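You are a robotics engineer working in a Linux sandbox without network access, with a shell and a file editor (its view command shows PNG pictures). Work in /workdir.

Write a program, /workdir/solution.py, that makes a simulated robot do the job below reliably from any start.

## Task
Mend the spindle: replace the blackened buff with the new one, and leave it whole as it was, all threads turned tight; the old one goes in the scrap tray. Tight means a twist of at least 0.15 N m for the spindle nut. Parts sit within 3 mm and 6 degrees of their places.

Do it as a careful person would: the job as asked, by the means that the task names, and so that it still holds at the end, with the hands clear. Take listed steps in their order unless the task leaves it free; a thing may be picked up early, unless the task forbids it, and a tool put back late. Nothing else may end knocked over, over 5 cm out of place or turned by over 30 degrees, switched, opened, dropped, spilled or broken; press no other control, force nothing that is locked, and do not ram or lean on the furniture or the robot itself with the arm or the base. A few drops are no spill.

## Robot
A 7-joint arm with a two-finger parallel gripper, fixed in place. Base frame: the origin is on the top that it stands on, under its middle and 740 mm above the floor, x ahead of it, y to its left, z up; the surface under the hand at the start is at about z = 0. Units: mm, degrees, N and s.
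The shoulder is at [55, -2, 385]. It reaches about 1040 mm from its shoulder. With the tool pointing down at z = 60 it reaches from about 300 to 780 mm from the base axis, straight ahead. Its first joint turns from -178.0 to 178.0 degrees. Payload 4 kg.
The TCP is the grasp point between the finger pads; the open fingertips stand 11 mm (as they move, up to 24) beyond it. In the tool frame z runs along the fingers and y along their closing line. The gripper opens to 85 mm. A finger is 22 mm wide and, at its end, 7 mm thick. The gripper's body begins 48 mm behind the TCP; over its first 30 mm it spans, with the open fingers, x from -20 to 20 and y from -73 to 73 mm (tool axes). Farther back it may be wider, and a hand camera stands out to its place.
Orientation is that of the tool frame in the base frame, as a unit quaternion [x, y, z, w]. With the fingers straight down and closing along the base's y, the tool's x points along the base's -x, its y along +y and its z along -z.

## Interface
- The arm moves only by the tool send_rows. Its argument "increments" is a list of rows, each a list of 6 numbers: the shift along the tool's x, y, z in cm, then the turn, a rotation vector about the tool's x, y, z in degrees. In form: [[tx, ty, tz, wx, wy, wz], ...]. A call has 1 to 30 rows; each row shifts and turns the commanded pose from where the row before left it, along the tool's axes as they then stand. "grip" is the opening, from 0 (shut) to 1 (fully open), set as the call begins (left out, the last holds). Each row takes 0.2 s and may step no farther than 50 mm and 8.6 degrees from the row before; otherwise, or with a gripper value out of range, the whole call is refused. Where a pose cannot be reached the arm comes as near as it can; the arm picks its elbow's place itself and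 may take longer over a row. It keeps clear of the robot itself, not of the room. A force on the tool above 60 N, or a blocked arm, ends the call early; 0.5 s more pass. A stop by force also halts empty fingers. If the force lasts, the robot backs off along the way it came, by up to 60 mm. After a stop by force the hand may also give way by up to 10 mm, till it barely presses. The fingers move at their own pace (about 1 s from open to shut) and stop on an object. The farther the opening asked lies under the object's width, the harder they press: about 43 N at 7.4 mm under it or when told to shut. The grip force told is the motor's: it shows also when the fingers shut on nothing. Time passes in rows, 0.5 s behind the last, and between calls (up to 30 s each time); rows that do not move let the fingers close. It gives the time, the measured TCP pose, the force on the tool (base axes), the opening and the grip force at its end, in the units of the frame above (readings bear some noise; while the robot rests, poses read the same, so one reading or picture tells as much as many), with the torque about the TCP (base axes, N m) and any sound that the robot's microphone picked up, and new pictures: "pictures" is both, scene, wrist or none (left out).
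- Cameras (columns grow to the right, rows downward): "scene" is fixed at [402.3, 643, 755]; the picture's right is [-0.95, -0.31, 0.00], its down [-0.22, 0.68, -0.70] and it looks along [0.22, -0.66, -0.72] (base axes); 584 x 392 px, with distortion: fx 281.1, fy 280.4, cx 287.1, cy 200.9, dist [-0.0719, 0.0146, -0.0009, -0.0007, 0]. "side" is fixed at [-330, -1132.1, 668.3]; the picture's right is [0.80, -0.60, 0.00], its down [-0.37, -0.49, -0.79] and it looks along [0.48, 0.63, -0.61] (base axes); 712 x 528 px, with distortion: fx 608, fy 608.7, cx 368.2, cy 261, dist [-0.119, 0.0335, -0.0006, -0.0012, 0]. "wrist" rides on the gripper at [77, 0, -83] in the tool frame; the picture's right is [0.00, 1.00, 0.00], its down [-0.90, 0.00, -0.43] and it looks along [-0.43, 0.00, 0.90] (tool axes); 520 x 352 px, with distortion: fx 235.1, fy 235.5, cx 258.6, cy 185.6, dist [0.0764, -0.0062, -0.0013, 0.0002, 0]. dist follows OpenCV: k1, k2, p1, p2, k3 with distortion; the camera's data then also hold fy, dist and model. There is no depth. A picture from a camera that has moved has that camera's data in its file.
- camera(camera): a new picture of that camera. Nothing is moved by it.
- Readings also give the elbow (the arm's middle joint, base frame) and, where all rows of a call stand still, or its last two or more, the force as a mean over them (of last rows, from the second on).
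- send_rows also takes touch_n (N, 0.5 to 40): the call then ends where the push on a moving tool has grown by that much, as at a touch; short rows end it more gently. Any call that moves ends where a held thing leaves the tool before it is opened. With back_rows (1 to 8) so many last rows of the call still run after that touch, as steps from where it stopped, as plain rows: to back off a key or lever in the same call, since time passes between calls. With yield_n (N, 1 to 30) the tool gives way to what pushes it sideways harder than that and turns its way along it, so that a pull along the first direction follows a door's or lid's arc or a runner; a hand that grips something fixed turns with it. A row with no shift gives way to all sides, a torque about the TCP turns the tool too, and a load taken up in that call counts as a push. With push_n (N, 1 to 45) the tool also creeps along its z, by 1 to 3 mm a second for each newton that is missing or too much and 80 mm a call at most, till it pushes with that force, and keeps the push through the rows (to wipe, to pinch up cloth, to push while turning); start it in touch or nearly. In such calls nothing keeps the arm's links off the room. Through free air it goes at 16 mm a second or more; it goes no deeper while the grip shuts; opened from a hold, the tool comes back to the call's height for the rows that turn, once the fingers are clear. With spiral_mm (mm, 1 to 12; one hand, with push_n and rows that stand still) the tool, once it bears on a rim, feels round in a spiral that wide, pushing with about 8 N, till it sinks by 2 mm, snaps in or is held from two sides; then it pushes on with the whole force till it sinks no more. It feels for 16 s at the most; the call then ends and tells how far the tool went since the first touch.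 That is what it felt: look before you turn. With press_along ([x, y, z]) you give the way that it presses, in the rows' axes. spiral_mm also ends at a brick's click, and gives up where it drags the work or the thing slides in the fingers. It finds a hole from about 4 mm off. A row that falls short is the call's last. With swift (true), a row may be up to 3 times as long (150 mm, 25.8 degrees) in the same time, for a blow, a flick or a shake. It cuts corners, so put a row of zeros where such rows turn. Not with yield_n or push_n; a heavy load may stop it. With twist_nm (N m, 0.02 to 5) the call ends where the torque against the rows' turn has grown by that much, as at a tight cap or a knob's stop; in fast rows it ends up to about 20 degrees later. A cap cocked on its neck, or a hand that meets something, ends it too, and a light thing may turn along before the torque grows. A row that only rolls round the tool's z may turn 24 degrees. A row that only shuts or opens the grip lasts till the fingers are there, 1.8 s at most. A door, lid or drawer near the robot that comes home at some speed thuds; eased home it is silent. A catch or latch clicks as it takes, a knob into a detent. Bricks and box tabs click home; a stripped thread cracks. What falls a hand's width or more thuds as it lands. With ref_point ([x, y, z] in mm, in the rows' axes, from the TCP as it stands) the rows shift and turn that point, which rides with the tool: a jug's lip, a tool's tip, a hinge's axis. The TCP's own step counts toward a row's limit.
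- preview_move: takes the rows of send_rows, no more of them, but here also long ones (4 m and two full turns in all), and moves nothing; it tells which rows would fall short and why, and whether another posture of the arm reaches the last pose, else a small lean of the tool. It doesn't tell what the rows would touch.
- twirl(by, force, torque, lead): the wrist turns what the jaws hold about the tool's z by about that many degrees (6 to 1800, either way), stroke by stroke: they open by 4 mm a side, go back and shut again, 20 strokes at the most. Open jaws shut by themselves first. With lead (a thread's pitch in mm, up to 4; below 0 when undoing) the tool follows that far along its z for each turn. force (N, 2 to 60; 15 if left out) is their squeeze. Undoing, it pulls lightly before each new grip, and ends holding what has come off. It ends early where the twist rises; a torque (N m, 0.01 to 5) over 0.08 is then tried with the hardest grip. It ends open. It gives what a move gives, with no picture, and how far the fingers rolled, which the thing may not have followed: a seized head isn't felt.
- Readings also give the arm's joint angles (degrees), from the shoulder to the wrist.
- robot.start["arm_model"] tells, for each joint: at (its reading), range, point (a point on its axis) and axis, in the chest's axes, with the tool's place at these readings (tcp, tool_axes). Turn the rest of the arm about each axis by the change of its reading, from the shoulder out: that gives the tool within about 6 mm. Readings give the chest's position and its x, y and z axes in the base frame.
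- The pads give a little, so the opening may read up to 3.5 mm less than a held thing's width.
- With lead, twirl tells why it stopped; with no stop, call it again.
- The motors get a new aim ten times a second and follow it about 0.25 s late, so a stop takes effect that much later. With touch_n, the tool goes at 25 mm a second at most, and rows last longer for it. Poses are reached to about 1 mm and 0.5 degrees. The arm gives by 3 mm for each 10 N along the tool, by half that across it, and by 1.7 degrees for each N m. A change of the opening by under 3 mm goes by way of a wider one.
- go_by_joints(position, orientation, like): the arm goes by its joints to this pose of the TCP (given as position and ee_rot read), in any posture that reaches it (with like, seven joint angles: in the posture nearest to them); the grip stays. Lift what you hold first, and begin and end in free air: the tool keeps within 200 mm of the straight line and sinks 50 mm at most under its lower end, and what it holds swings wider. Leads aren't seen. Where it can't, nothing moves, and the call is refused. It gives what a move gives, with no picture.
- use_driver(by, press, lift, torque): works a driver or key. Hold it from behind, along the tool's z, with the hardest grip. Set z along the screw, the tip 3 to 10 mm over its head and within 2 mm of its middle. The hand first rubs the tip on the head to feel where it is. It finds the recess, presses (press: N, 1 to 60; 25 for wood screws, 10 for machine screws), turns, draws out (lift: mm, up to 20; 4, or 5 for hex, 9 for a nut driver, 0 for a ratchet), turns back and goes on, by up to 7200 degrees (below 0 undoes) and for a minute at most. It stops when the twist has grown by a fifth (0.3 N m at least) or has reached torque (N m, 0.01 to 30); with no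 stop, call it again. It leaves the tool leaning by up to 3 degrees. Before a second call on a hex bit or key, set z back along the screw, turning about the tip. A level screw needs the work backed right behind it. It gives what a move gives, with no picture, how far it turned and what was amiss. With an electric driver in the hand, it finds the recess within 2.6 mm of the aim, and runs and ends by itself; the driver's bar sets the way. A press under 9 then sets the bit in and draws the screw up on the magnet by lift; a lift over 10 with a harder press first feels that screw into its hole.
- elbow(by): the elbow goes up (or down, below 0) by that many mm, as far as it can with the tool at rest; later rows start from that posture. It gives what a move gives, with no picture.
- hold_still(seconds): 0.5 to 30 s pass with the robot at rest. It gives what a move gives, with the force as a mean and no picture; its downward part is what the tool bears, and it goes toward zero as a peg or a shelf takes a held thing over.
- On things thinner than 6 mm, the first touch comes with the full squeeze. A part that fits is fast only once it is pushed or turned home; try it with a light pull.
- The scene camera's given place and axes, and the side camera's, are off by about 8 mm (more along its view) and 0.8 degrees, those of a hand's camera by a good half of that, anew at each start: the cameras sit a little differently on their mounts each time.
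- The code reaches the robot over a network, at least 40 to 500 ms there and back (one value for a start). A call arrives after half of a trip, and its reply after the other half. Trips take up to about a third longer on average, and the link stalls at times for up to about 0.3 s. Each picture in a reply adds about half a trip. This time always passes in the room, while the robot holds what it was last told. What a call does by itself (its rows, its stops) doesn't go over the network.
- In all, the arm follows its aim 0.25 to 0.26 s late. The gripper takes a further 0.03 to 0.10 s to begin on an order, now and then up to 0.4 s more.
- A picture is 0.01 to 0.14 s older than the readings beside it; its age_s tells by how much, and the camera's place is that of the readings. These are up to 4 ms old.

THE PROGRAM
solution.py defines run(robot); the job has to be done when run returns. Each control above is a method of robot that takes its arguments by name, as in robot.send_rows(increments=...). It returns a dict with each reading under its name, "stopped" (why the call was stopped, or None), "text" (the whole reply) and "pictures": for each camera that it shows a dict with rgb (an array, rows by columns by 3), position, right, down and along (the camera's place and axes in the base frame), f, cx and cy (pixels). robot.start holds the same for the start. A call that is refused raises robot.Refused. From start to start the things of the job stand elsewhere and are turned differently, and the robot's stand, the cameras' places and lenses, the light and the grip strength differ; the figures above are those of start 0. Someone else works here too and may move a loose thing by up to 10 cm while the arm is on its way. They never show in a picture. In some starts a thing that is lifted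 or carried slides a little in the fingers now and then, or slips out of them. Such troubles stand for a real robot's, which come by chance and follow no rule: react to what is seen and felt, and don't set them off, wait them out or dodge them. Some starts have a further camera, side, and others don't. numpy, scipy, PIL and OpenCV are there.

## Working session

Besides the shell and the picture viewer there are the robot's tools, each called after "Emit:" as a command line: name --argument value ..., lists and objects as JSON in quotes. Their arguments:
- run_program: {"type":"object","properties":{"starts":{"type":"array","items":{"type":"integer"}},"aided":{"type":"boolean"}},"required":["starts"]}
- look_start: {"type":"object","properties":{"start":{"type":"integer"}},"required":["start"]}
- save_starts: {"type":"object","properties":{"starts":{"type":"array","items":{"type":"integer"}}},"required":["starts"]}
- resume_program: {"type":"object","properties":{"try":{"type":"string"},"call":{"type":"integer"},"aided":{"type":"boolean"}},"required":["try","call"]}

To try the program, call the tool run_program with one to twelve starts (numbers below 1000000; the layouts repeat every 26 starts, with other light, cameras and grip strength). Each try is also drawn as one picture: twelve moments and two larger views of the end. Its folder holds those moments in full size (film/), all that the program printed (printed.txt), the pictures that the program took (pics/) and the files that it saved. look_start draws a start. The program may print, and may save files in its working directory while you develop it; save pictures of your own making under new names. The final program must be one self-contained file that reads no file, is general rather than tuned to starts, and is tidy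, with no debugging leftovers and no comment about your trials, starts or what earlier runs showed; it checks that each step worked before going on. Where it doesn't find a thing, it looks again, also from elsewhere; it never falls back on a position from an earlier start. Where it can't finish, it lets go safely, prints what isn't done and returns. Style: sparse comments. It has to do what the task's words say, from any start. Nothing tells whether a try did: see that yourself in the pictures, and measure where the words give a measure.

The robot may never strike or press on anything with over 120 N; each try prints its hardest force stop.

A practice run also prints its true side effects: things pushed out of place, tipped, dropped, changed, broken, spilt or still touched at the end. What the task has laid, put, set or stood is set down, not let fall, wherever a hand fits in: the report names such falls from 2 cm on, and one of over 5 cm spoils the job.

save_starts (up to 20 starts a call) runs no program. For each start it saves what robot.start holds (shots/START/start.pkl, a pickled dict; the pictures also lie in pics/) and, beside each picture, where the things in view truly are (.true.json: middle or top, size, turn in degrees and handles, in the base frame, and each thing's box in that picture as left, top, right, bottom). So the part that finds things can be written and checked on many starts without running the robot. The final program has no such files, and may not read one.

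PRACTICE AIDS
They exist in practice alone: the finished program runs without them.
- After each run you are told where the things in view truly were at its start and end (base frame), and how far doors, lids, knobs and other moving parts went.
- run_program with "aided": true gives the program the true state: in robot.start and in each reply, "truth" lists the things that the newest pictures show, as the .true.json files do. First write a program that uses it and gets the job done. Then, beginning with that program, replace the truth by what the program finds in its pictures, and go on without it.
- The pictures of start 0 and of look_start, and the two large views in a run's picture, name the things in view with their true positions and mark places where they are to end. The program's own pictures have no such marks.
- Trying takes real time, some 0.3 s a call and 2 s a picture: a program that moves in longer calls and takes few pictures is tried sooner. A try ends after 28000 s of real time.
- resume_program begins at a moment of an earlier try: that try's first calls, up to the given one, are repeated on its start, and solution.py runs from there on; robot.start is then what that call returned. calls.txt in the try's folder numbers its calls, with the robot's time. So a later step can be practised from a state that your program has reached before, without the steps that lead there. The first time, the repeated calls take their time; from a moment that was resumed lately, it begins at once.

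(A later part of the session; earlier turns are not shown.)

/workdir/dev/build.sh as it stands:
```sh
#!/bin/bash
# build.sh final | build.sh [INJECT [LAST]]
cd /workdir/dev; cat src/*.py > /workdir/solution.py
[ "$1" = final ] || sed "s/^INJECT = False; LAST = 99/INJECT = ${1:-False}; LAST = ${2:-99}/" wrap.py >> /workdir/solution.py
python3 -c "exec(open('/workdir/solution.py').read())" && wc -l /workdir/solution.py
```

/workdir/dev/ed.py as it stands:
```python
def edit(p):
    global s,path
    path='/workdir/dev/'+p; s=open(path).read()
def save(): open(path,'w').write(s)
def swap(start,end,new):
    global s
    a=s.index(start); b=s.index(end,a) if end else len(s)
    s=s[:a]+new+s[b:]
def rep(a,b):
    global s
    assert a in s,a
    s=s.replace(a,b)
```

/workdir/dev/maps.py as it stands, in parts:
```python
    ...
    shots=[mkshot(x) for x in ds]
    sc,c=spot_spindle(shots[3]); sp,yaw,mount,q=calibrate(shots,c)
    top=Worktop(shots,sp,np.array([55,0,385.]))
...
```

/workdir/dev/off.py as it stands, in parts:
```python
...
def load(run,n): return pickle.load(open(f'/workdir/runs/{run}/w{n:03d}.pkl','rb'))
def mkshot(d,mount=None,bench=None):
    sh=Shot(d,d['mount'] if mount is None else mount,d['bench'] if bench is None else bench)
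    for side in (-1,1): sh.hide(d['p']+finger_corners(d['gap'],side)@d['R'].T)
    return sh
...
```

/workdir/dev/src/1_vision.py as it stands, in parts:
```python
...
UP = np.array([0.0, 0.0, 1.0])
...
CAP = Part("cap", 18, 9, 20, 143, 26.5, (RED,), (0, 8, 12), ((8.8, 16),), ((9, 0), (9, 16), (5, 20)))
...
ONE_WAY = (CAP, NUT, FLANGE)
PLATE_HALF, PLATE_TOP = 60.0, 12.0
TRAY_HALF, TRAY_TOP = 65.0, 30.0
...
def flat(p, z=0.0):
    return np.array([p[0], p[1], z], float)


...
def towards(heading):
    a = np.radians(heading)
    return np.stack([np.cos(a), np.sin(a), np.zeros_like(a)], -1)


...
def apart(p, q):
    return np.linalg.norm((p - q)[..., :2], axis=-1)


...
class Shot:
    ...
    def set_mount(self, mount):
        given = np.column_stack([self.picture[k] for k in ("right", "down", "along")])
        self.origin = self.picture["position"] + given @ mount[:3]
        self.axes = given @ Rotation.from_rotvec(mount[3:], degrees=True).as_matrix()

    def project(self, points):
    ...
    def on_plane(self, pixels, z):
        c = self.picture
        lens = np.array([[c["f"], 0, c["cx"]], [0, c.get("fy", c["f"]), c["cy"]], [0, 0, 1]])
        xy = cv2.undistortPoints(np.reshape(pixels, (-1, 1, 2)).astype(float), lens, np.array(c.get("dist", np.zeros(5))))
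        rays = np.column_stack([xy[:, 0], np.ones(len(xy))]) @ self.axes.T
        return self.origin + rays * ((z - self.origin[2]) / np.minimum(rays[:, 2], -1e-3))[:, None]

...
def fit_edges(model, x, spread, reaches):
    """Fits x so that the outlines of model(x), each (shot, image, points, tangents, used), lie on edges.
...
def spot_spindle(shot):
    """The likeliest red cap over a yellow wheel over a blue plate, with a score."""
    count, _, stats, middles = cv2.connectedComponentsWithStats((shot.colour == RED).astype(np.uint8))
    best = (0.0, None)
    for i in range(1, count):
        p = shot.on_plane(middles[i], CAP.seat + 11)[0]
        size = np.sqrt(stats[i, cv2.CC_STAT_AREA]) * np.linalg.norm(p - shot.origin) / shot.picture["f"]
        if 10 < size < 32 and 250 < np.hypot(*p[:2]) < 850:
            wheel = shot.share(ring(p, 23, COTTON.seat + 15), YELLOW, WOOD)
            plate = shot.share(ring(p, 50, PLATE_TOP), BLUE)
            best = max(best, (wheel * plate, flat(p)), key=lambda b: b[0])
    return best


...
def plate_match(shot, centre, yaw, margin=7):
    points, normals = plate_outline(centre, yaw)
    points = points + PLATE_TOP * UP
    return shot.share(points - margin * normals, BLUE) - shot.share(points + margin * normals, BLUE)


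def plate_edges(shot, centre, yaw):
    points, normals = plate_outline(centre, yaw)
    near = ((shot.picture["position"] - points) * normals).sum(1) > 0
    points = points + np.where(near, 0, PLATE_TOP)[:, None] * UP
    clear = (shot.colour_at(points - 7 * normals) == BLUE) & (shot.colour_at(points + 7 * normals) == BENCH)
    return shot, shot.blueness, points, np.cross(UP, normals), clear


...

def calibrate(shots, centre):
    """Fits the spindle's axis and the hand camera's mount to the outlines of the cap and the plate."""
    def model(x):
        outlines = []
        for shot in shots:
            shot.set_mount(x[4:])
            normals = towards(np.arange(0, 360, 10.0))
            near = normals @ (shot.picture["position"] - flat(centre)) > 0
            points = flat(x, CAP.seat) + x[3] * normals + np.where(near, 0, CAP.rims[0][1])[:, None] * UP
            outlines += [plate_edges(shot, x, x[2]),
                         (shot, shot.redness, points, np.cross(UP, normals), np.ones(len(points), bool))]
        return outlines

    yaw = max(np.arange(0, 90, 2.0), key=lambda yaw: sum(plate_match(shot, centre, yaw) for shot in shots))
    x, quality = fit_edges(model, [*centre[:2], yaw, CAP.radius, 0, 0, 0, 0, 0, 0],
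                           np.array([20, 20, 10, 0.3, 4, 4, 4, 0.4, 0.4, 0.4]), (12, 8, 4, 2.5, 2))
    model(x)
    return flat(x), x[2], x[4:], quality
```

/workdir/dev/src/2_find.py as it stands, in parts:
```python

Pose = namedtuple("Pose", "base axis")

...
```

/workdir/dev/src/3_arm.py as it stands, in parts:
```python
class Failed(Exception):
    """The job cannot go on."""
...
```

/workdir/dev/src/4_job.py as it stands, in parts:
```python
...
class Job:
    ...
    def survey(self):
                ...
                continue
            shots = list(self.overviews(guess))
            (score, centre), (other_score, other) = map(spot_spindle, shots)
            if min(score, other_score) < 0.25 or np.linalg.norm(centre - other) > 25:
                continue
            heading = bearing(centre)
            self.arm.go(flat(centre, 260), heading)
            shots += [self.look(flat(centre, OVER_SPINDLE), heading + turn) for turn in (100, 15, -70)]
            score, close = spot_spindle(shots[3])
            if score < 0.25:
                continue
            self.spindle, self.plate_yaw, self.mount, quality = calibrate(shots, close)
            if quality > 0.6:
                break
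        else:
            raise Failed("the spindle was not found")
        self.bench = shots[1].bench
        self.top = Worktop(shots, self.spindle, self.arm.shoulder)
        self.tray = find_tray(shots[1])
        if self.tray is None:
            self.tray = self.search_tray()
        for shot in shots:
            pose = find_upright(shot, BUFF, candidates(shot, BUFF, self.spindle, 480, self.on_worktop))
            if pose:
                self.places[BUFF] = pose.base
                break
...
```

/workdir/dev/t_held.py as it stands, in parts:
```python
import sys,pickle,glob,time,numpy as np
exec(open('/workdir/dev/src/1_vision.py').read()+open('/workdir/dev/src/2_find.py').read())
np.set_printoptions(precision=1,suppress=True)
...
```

View /tmp/a.png

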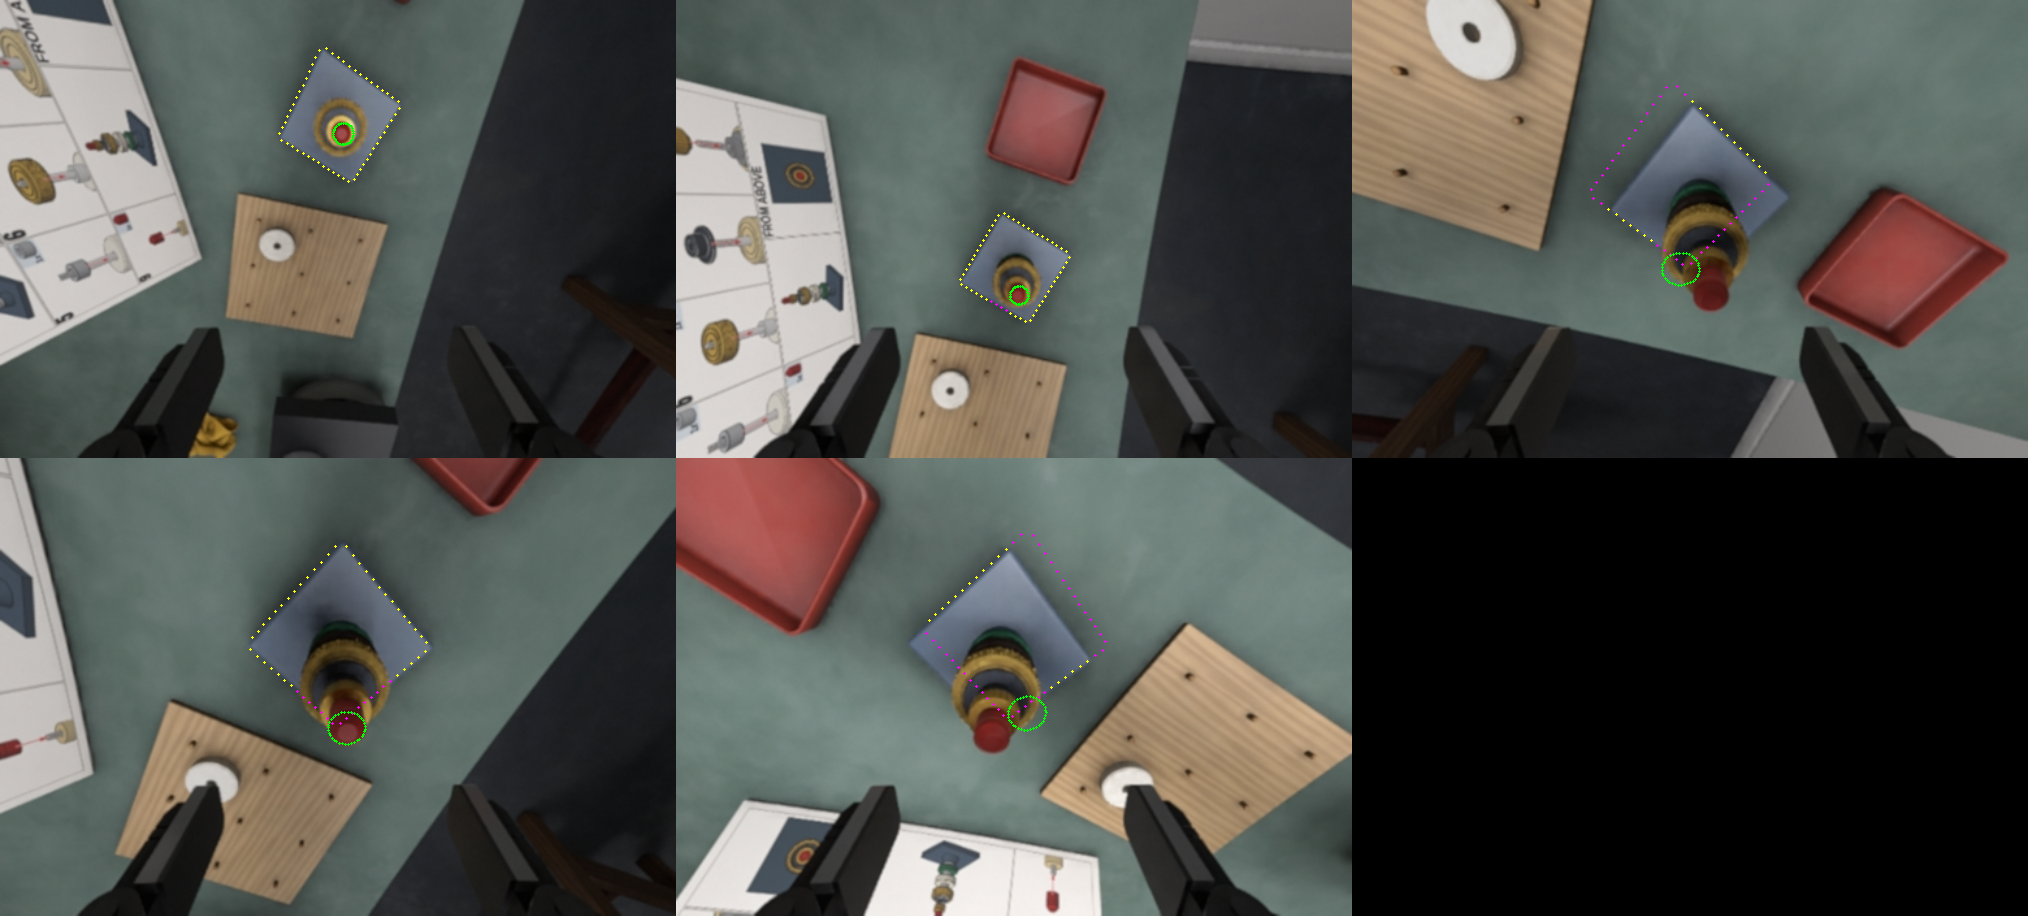

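```bash
cd /workdir; cp -r dev/src /tmp/src_v5; cat > /tmp/t1.py <<'E'
exec(open('/workdir/dev/ed.py').read())
edit('src/1_vision.py') if 'def calibrate' in open('/workdir/dev/src/1_vision.py').read() else edit('src/2_find.py')
swap('def calibrate(shots, centre):','Pose = namedtuple','''def calibrate(shots, places):
    """Fits the spindle's axis and the hand camera's mount: to the places of the cap, then to its and the plate's outline."""
    caps = np.array([shot.project(flat(p, CAP_MIDDLE)) for shot, p in zip(shots, places)])
    spread = np.array([20, 20, 10, 0.3, 4, 4, 4, 0.4, 0.4, 0.4])

    def misses(x):
        for shot in shots:
            shot.set_mount(x[2:])
        return np.r_[np.ravel([shot.project(flat(x, CAP_MIDDLE)) for shot in shots] - caps), x[2:] / spread[4:]]

    def model(x):
        outlines = []
        for shot in shots:
            shot.set_mount(x[4:])
            normals = towards(np.arange(0, 360, 10.0))
            near = normals @ (shot.picture["position"] - flat(rough)) > 0
            points = flat(x, CAP.seat) + x[3] * normals + np.where(near, 0, CAP.rims[0][1])[:, None] * UP
            outlines += [plate_edges(shot, x, x[2]),
                         (shot, shot.redness, points, np.cross(UP, normals), np.ones(len(points), bool))]
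        return outlines

    rough = least_squares(misses, [*np.mean(places, 0)[:2], 0, 0, 0, 0, 0, 0], loss="soft_l1", f_scale=2).x
    yaw = max(np.arange(0, 90, 2.0), key=lambda yaw: sum(plate_match(shot, rough, yaw) for shot in shots))
    x, quality = fit_edges(model, [*rough[:2], yaw, CAP.radius, *rough[2:]], spread, (10, 6, 4, 2.5, 2))
    model(x)
    return flat(x), x[2], x[4:], quality


''')
save()
edit('src/1_vision.py')
rep('PLATE_HALF, PLATE_TOP = 60.0, 12.0','CAP_MIDDLE = CAP.seat + 11\nPLATE_HALF, PLATE_TOP = 60.0, 12.0')
rep('shot.on_plane(middles[i], CAP.seat + 11)','shot.on_plane(middles[i], CAP_MIDDLE)') if 'middles[i], CAP.seat + 11' in s else None
save()
E
python3 /tmp/t1.py; grep -n "CAP_MIDDLE" dev/src/*.py
cat > dev/t_cal3.py <<'E'
exec(open('/workdir/dev/off.py').read())
import os
from multiprocessing import Pool
def one(r):
    ds=[pickle.load(open(f,'rb')) for f in sorted(glob.glob(f'/workdir/runs/{r}/w*.pkl'))[:20]]
    if not ds or 'bench' not in ds[0]: return None
    later=[x for x in ds if x['bench'] is not None]
    ds=[x for x in ds if x['bench'] is None][-5:]
    if len(ds)<5 or 'tip cap' not in ds[3].get('truth',{}): return None
    shots=[mkshot(x,np.zeros(6)) for x in ds]
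    sp=[spot_spindle(s) for s in shots]
    if any(p is None for _,p in sp): return r+' NONE '+str([round(float(s),2) for s,_ in sp])
    t=time.time(); c,yaw,m,q=calibrate(shots,[p for _,p in sp])
    tr=np.array(ds[3]['truth']['tip cap']['centre'])
    old=later[0]['spindle'] if later else c*np.nan
    return f"{r} err {(c-tr)[:2]} old {(old-tr)[:2]} q {q:.2f} m {m} minscore {min(s for s,_ in sp):.2f} t{time.time()-t:.1f}"
rs=sorted(os.listdir('/workdir/runs'))
seen={}
for r in rs:
    if glob.glob(f'/workdir/runs/{r}/w*.pkl'): seen[r.split('start')[1]]=r
with Pool(4) as p:
    for o in p.map(one,sorted(seen.values()) if len(sys.argv)<2 else [r for r in rs if r.startswith(tuple(sys.argv[1:]))]):
        if o: print(o)
E
nproc; python3 dev/t_cal3.py
```

```text
2Traceback (most recent call last):
  File "/tmp/t1.py", line 3, in <module>
    swap('def calibrate(shots, centre):','Pose = namedtuple','''def calibrate(shots, places):
    ~~~~^^^^^^^^^^^^^^^^^^^^^^^^^^^^^^^^^^^^^^^^^^^^^^^^^^^^^^^^^^^^^^^^^^^^^^^^^^^^^^^^^^^^^
        """Fits the spindle's axis and the hand camera's mount: to the places of the cap, then to its and the plate's outline."""
        ^^^^^^^^^^^^^^^^^^^^^^^^^^^^^^^^^^^^^^^^^^^^^^^^^^^^^^^^^^^^^^^^^^^^^^^^^^^^^^^^^^^^^^^^^^^^^^^^^^^^^^^^^^^^^^^^^^^^^^^^^
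    ...<25 lines>...
    
    
    ''')
    ^^^^
  File "<string>", line 7, in swap
ValueError: substring not found
multiprocessing.pool.RemoteTraceback: 
"""
Traceback (most recent call last):
  File "/workdir/dev/t_cal3.py", line 13, in one
    t=time.time(); c,yaw,m,q=calibrate(shots,[p for _,p in sp])
                             ~~~~~~~~~^^^^^^^^^^^^^^^^^^^^^^^^^
  File "<string>", line 249, in calibrate
  File "<string>", line 249, in <lambda>
  File "<string>", line 249, in <genexpr>
  File "<string>", line 213, in plate_match
  File "<string>", line 209, in plate_outline
  File "<string>", line 42, in flat
ValueError: setting an array element with a sequence. The requested array has an inhomogeneous shape after 1 dimensions. The detected shape was (3,) + inhomogeneous part.
"""

The above exception was the direct cause of the following exception:

Traceback (most recent call last):
  File "/workdir/dev/t_cal3.py", line 22, in <module>
    for o in p.map(one,sorted(seen.values()) if len(sys.argv)<2 else [r for r in rs if r.startswith(tuple(sys.argv[1:]))]):
             ~~~~~^^^^^^^^^^^^^^^^^^^^^^^^^^^^^^^^^^^^^^^^^^^^^^^^^^^^^^^^^^^^^^^^^^^^^^^^^^^^^^^^^^^^^^^^^^^^^^^^^^^^^^^^
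ValueError: setting an array element with a sequence. The requested array has an inhomogeneous shape after 1 dimensions. The detected shape was (3,) + inhomogeneous part.
```

```bash
cd /workdir; tail -3 dev/src/1_vision.py; head -4 dev/src/2_find.py | cat -A | cut -c1-60; python3 - <<'E'
s=open('/tmp/t1.py').read()
s=s.replace("'Pose = namedtuple',","None,").replace("quality\n\n\n''')","quality\n''')")
exec(s)
E
grep -n "CAP_MIDDLE" dev/src/*.py; python3 dev/t_cal3.py
```

```text
                           np.array([20, 20, 10, 0.3, 4, 4, 4, 0.4, 0.4, 0.4]), (12, 8, 4, 2.5, 2))
    model(x)
    return flat(x), x[2], x[4:], quality
$
$
Pose = namedtuple("Pose", "base axis")$
$
dev/src/1_vision.py:36:CAP_MIDDLE = CAP.seat + 11
dev/src/1_vision.py:198:        p = shot.on_plane(middles[i], CAP_MIDDLE)[0]
dev/src/1_vision.py:239:    caps = np.array([shot.project(flat(p, CAP_MIDDLE)) for shot, p in zip(shots, places)])
dev/src/1_vision.py:245:        return np.r_[np.ravel([shot.project(flat(x, CAP_MIDDLE)) for shot in shots] - caps), x[2:] / spread[4:]]
012_start0 err [ 0.2  -0.37] old [ 0.21 -0.36] q 0.95 m [ 5.67  2.46  2.78 -0.08  0.15  0.04] minscore 0.56 t3.0
012_start13 err [0.65 0.76] old [0.65 0.76] q 0.94 m [-6.09  2.51  1.55  0.21 -0.26  0.4 ] minscore 0.56 t2.9
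012_start18 err [ 0.74 -0.54] old [ 0.74 -0.52] q 0.98 m [ 2.65 -3.55  0.33 -0.4  -0.17  0.41] minscore 0.58 t2.3
012_start24 err [ 0.45 -0.65] old [ 0.45 -0.64] q 0.96 m [-0.38 -2.7   3.78 -0.28  0.22 -0.04] minscore 0.56 t3.4
012_start4 err [ 0.47 -0.15] old [ 0.48 -0.13] q 0.97 m [ 2.05 -2.41 -6.86 -0.17  0.33  0.2 ] minscore 0.56 t1.9
012_start8 err [-0.01 -0.06] old [-0.02 -0.06] q 0.98 m [ 5.14 -1.18 -8.13 -0.08  0.11 -0.08] minscore 0.60 t2.7
013_start1 err [-1.08 -0.35] old [-1.08 -0.37] q 0.96 m [-2.3   0.56 -6.51 -0.44  0.12  0.4 ] minscore 0.58 t3.0
013_start14 err [0.03 0.73] old [0.04 0.75] q 0.97 m [ 1.6  -2.53 -3.69  0.05  0.07  0.01] minscore 0.56 t2.5
013_start21 err [ 0.81 -0.32] old [ 0.81 -0.32] q 0.95 m [-5.44 -5.09 -6.04 -0.03  0.24 -0.21] minscore 0.60 t3.0
013_start5 err [-0.43  0.6 ] old [-0.41  0.58] q 0.97 m [ 1.12 -2.02 -0.7  -0.41 -0.63 -0.01] minscore 0.58 t3.1
016_start17 err [-0.79  0.16] old [-0.77  0.16] q 0.92 m [ 0.92 -0.05  2.53  0.05  0.2  -0.21] minscore 0.56 t2.5
016_start2 err [-0.64  0.16] old [-0.64  0.17] q 0.96 m [-4.22  5.79  0.59  0.26 -0.5  -0.21] minscore 0.56 t1.7
016_start7 err [-0.72 -0.08] old [-0.72 -0.07] q 0.99 m [ 0.36 -1.28  8.99 -0.73  0.07  0.22] minscore 0.56 t2.0
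016_start9 err [0.36 0.15] old [0.37 0.15] q 0.99 m [ -1.15  -4.81 -10.23  -0.35  -0.06   0.21] minscore 0.60 t2.4
017_start12 err [-0.05 -0.54] old [-0.06 -0.55] q 0.98 m [-1.57 -1.49  3.38  0.07 -0.41  0.26] minscore 0.56 t1.5
017_start22 err [-0.34  0.3 ] old [-0.35  0.31] q 0.98 m [ 1.62  1.34  3.2  -0.55  0.33  0.24] minscore 0.58 t2.0
021_start201 err [0.28 0.49] old [nan nan] q 0.92 m [  0.34  -2.05 -10.45  -0.03  -0.9    0.13] minscore 0.60 t2.7
021_start212 err [-0.42  0.53] old [nan nan] q 0.97 m [-2.77  2.69  1.24  0.06 -0.12 -0.02] minscore 0.56 t2.8
021_start215 err [-0.1  -0.83] old [nan nan] q 0.92 m [-9.57  0.36 14.75 -0.42  0.06 -0.24] minscore 0.50 t2.6
021_start216 err [-0.39 -0.28] old [nan nan] q 0.99 m [ 4.28 -1.19  0.54  0.09  0.42  0.12] minscore 0.56 t2.6
021_start233 err [ 0.43 -0.48] old [nan nan] q 0.98 m [ -1.55   0.14 -10.48  -0.18  -0.67   0.11] minscore 0.60 t3.3
023_start208 err [ 0.65 -0.12] old [ 0.64 -0.13] q 0.96 m [ 4.06 -1.63 -0.51 -0.33  0.06  0.05] minscore 0.58 t2.3
023_start218 err [ 0.48 -0.62] old [ 0.46 -0.61] q 0.97 m [ 2.51 -1.2  -0.49 -0.   -0.08 -0.43] minscore 0.58 t2.4
023_start225 err [-0.66 -0.21] old [-0.66 -0.21] q 0.95 m [ 2.13 -2.52 -3.64 -0.59  0.46 -0.27] minscore 0.58 t2.4
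023_start226 err [-0.12  0.06] old [-0.13  0.08] q 0.99 m [-3.44 -1.28 -7.74 -0.5   0.58 -0.18] minscore 0.58 t2.4
023_start237 err [ 0.34 -0.48] old [ 0.34 -0.48] q 0.95 m [-0.09 -3.96  2.5  -0.5   0.03 -0.09] minscore 0.56 t2.8
023_start243 err [-0.29 -0.54] old [-0.3  -0.53] q 0.97 m [ 2.71 -1.22  2.91 -0.13 -0.01 -0.26] minscore 0.56 t2.6
024_start202 err [-0.17  1.24] old [-0.17  1.24] q 0.91 m [ 0.05 -2.56  3.06 -0.26 -0.09  0.19] minscore 0.56 t3.3
024_start211 err [0.85 0.1 ] old [0.86 0.1 ] q 0.95 m [-5.64 -0.72 -3.36 -0.42 -0.06  0.34] minscore 0.60 t1.7
024_start222 err [-0.03 -0.14] old [-0.   -0.14] q 0.96 m [-2.37  2.58  2.57 -0.61 -0.   -0.01] minscore 0.56 t1.8
024_start231 err [-0.37  0.49] old [-0.37  0.49] q 0.96 m [-3.5  -0.28  2.6  -0.54  0.61 -0.28] minscore 0.56 t3.6
025_start203 err [ 0.21 -0.05] old [ 0.2  -0.04] q 0.95 m [ -3.68  -3.56 -10.28  -0.33   0.32   0.01] minscore 0.60 t1.7
025_start213 err [0.51 0.51] old [-4.52 15.52] q 0.97 m [-0.82 -9.07  1.03  0.56  0.49  0.01] minscore 0.56 t1.7
025_start240 err [0.26 0.97] old [0.25 0.97] q 1.00 m [-4.19 -2.65 -3.43 -0.48 -0.22 -0.48] minscore 0.58 t3.3
```

```bash
cd /workdir; python3 - <<'E'
exec(open('/workdir/dev/ed.py').read())
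edit('src/1_vision.py')
rep('''    """Fits the spindle's axis and the hand camera's mount: to the places of the cap, then to its and the plate's outline."""''',
'''    """The spindle's axis, its plate's yaw and the hand camera's mount, or None if the pictures disagree.

    They are fitted first to the places where the cap shows, then to the outlines of the cap and the plate."""''')
rep('''    model(x)
    return flat(x), x[2], x[4:], quality''','''    model(x)
    return (flat(x), x[2], x[4:]) if quality > 0.7 and apart(flat(x), flat(rough)) < 3 else None''')
save()
edit('src/4_job.py')
swap('''            score, close = spot_spindle(shots[3])''','''        else:
            raise Failed("the spindle was not found")''','''            scores, places = zip(*map(spot_spindle, shots))
            fit = min(scores) >= 0.25 and calibrate(shots, places)
            if fit:
                break
''')
rep('''        self.bench = shots[1].bench
''','''        self.spindle, self.plate_yaw, self.mount = fit
        self.bench = shots[1].bench
''')
save()
E
sed -i 's/    t=time.time(); c,yaw,m,q=calibrate(shots,\[p for _,p in sp\])/    global fit_edges\n    fe=fit_edges; K={}\n    def spy(m,x,*a): r=fe(m,x,*a); K.update(x0=np.array(x),x=r[0],q=r[1]); return r\n    fit_edges=spy; t=time.time(); res=calibrate(shots,[p for _,p in sp]); fit_edges=fe\n    c,m,q=flat(K["x"]),K["x"][4:],K["q"]; r+=f" ok={res is not None} d{np.hypot(*(K["x"]-K["x0"])[:2]):.2f}"/' dev/t_cal3.py
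python3 dev/t_cal3.py | cut -c1-75; sed -i 's/sc,c=spot_spindle(shots\[3\]); sp,yaw,mount,q=calibrate(shots,c)/sp,yaw,mount=calibrate(shots,[spot_spindle(s)[1] for s in shots])/' dev/maps.py; sed -n '/def survey/,/def on_worktop/p' dev/src/4_job.py
```

```text
012_start0 ok=True d0.26 err [ 0.2  -0.37] old [ 0.21 -0.36] q 0.95 m [ 5.6
012_start13 ok=True d0.25 err [0.65 0.76] old [0.65 0.76] q 0.94 m [-6.09  
012_start18 ok=True d0.32 err [ 0.74 -0.54] old [ 0.74 -0.52] q 0.98 m [ 2.
012_start24 ok=True d0.19 err [ 0.45 -0.65] old [ 0.45 -0.64] q 0.96 m [-0.
012_start4 ok=True d0.36 err [ 0.47 -0.15] old [ 0.48 -0.13] q 0.97 m [ 2.0
012_start8 ok=True d0.55 err [-0.01 -0.06] old [-0.02 -0.06] q 0.98 m [ 5.1
013_start1 ok=True d0.09 err [-1.08 -0.35] old [-1.08 -0.37] q 0.96 m [-2.3
013_start14 ok=True d0.31 err [0.03 0.73] old [0.04 0.75] q 0.97 m [ 1.6  -
013_start21 ok=True d0.29 err [ 0.81 -0.32] old [ 0.81 -0.32] q 0.95 m [-5.
013_start5 ok=True d0.06 err [-0.43  0.6 ] old [-0.41  0.58] q 0.97 m [ 1.1
016_start17 ok=True d0.25 err [-0.79  0.16] old [-0.77  0.16] q 0.92 m [ 0.
016_start2 ok=True d0.09 err [-0.64  0.16] old [-0.64  0.17] q 0.96 m [-4.2
016_start7 ok=True d0.08 err [-0.72 -0.08] old [-0.72 -0.07] q 0.99 m [ 0.3
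016_start9 ok=True d0.45 err [0.36 0.15] old [0.37 0.15] q 0.99 m [ -1.15  
017_start12 ok=True d0.16 err [-0.05 -0.54] old [-0.06 -0.55] q 0.98 m [-1.
017_start22 ok=True d0.09 err [-0.34  0.3 ] old [-0.35  0.31] q 0.98 m [ 1.
021_start201 ok=True d0.27 err [0.28 0.49] old [nan nan] q 0.92 m [  0.34  
021_start212 ok=True d0.20 err [-0.42  0.53] old [nan nan] q 0.97 m [-2.77 
021_start215 ok=True d0.20 err [-0.1  -0.83] old [nan nan] q 0.92 m [-9.57 
021_start216 ok=True d0.35 err [-0.39 -0.28] old [nan nan] q 0.99 m [ 4.28 
021_start233 ok=True d0.38 err [ 0.43 -0.48] old [nan nan] q 0.98 m [ -1.55
023_start208 ok=True d0.24 err [ 0.65 -0.12] old [ 0.64 -0.13] q 0.96 m [ 4
023_start218 ok=True d0.11 err [ 0.48 -0.62] old [ 0.46 -0.61] q 0.97 m [ 2
023_start225 ok=True d0.27 err [-0.66 -0.21] old [-0.66 -0.21] q 0.95 m [ 2
023_start226 ok=True d0.22 err [-0.12  0.06] old [-0.13  0.08] q 0.99 m [-3
023_start237 ok=True d0.09 err [ 0.34 -0.48] old [ 0.34 -0.48] q 0.95 m [-0
023_start243 ok=True d0.19 err [-0.29 -0.54] old [-0.3  -0.53] q 0.97 m [ 2
024_start202 ok=True d0.03 err [-0.17  1.24] old [-0.17  1.24] q 0.91 m [ 0
024_start211 ok=True d0.03 err [0.85 0.1 ] old [0.86 0.1 ] q 0.95 m [-5.64 
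024_start222 ok=True d0.13 err [-0.03 -0.14] old [-0.   -0.14] q 0.96 m [-2
024_start231 ok=True d0.08 err [-0.37  0.49] old [-0.37  0.49] q 0.96 m [-3
025_start203 ok=True d0.31 err [ 0.21 -0.05] old [ 0.2  -0.04] q 0.95 m [ -
025_start213 ok=True d0.36 err [0.51 0.51] old [-4.52 15.52] q 0.97 m [-0.8
025_start240 ok=True d0.18 err [0.26 0.97] old [0.25 0.97] q 1.00 m [-4.19 
    def survey(self):
        for score, guess in self.spindle_guesses():
            if score < 0.25:
                continue
            shots = list(self.overviews(guess))
            (score, centre), (other_score, other) = map(spot_spindle, shots)
            if min(score, other_score) < 0.25 or np.linalg.norm(centre - other) > 25:
                continue
            heading = bearing(centre)
            self.arm.go(flat(centre, 260), heading)
            shots += [self.look(flat(centre, OVER_SPINDLE), heading + turn) for turn in (100, 15, -70)]
            scores, places = zip(*map(spot_spindle, shots))
            fit = min(scores) >= 0.25 and calibrate(shots, places)
            if fit:
                break
        else:
            raise Failed("the spindle was not found")
        self.spindle, self.plate_yaw, self.mount = fit
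        self.bench = shots[1].bench
        self.top = Worktop(shots, self.spindle, self.arm.shoulder)
        self.tray = find_tray(shots[1])
        if self.tray is None:
            self.tray = self.search_tray()
        for shot in shots:
            pose = find_upright(shot, BUFF, candidates(shot, BUFF, self.spindle, 480, self.on_worktop))
            if pose:
                self.places[BUFF] = pose.base
                break
        else:
            self.places[BUFF] = self.spindle - 180 * towards(heading)
            self.locate(BUFF)
        self.buff_spot = next(self.spots(BUFF), None)

    def on_worktop(self, p):
```

```bash
cd /workdir; dev/build.sh; cat dev/lg2.py
```

```text
1492 /workdir/solution.py
import sys,re,numpy as np
for run in sys.argv[1:]:
    L=open(f'/workdir/runs/{run}/log.txt').read().split('\n'); S=None; out=[]; n=0; on=False
    for l in L:
        m=re.match(r'(\d+) ',l)
        if m: n=m.group(1)
        if 'spindle stand' in l: S=np.array(eval(re.search(r'\[.*\]',l).group()))*[1,1,0]
        if l.startswith('STEP'):
            on='drill' in l or 'drill' not in '\n'.join(L); 
            if on: out.append('\n'+l[5:]+f'@{n}:'); name=l.split()[1].replace('new','buff')
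        if not on: continue
        l=l.strip()
        if l.startswith('INJECT'): out.append('DROP')
        elif l.startswith(('TRUE','MOVED','SLID')) and (name in l or l.startswith('MOVED')):
            c=np.array(eval(re.findall(r'\[[^\]]*,[^\]]*\]',l)[-1]))-S
            out.append(('' if name in l else l.split('[')[0].split()[-1])+f"({c[0]:.0f},{c[1]:.0f},{c[2]:.0f})t{l.split()[-1]}")
        elif l.startswith('# pick'): out.append(f"pick@{n}{'+' if 'True' in l else '-'}")
        elif l.startswith('# set_down'): out.append('down'+('' if 'True' in l else '-'))
        elif l.startswith('# feel'): out.append('feel'+l.split('->')[1])
        elif l.startswith('# slide_on'): out.append('on'+('' if 'True' in l else '-'))
        elif l.startswith('FAILED'): out.append(f'FAILED@{n}')
        elif 'Error' in l: out.append(l)
        elif 'left the tool;' in l: out.append(f'SLIP@{n}')
        elif "short by" in l: out.append(f'reach@{n}')
    print('==',run,' '.join(out))
```

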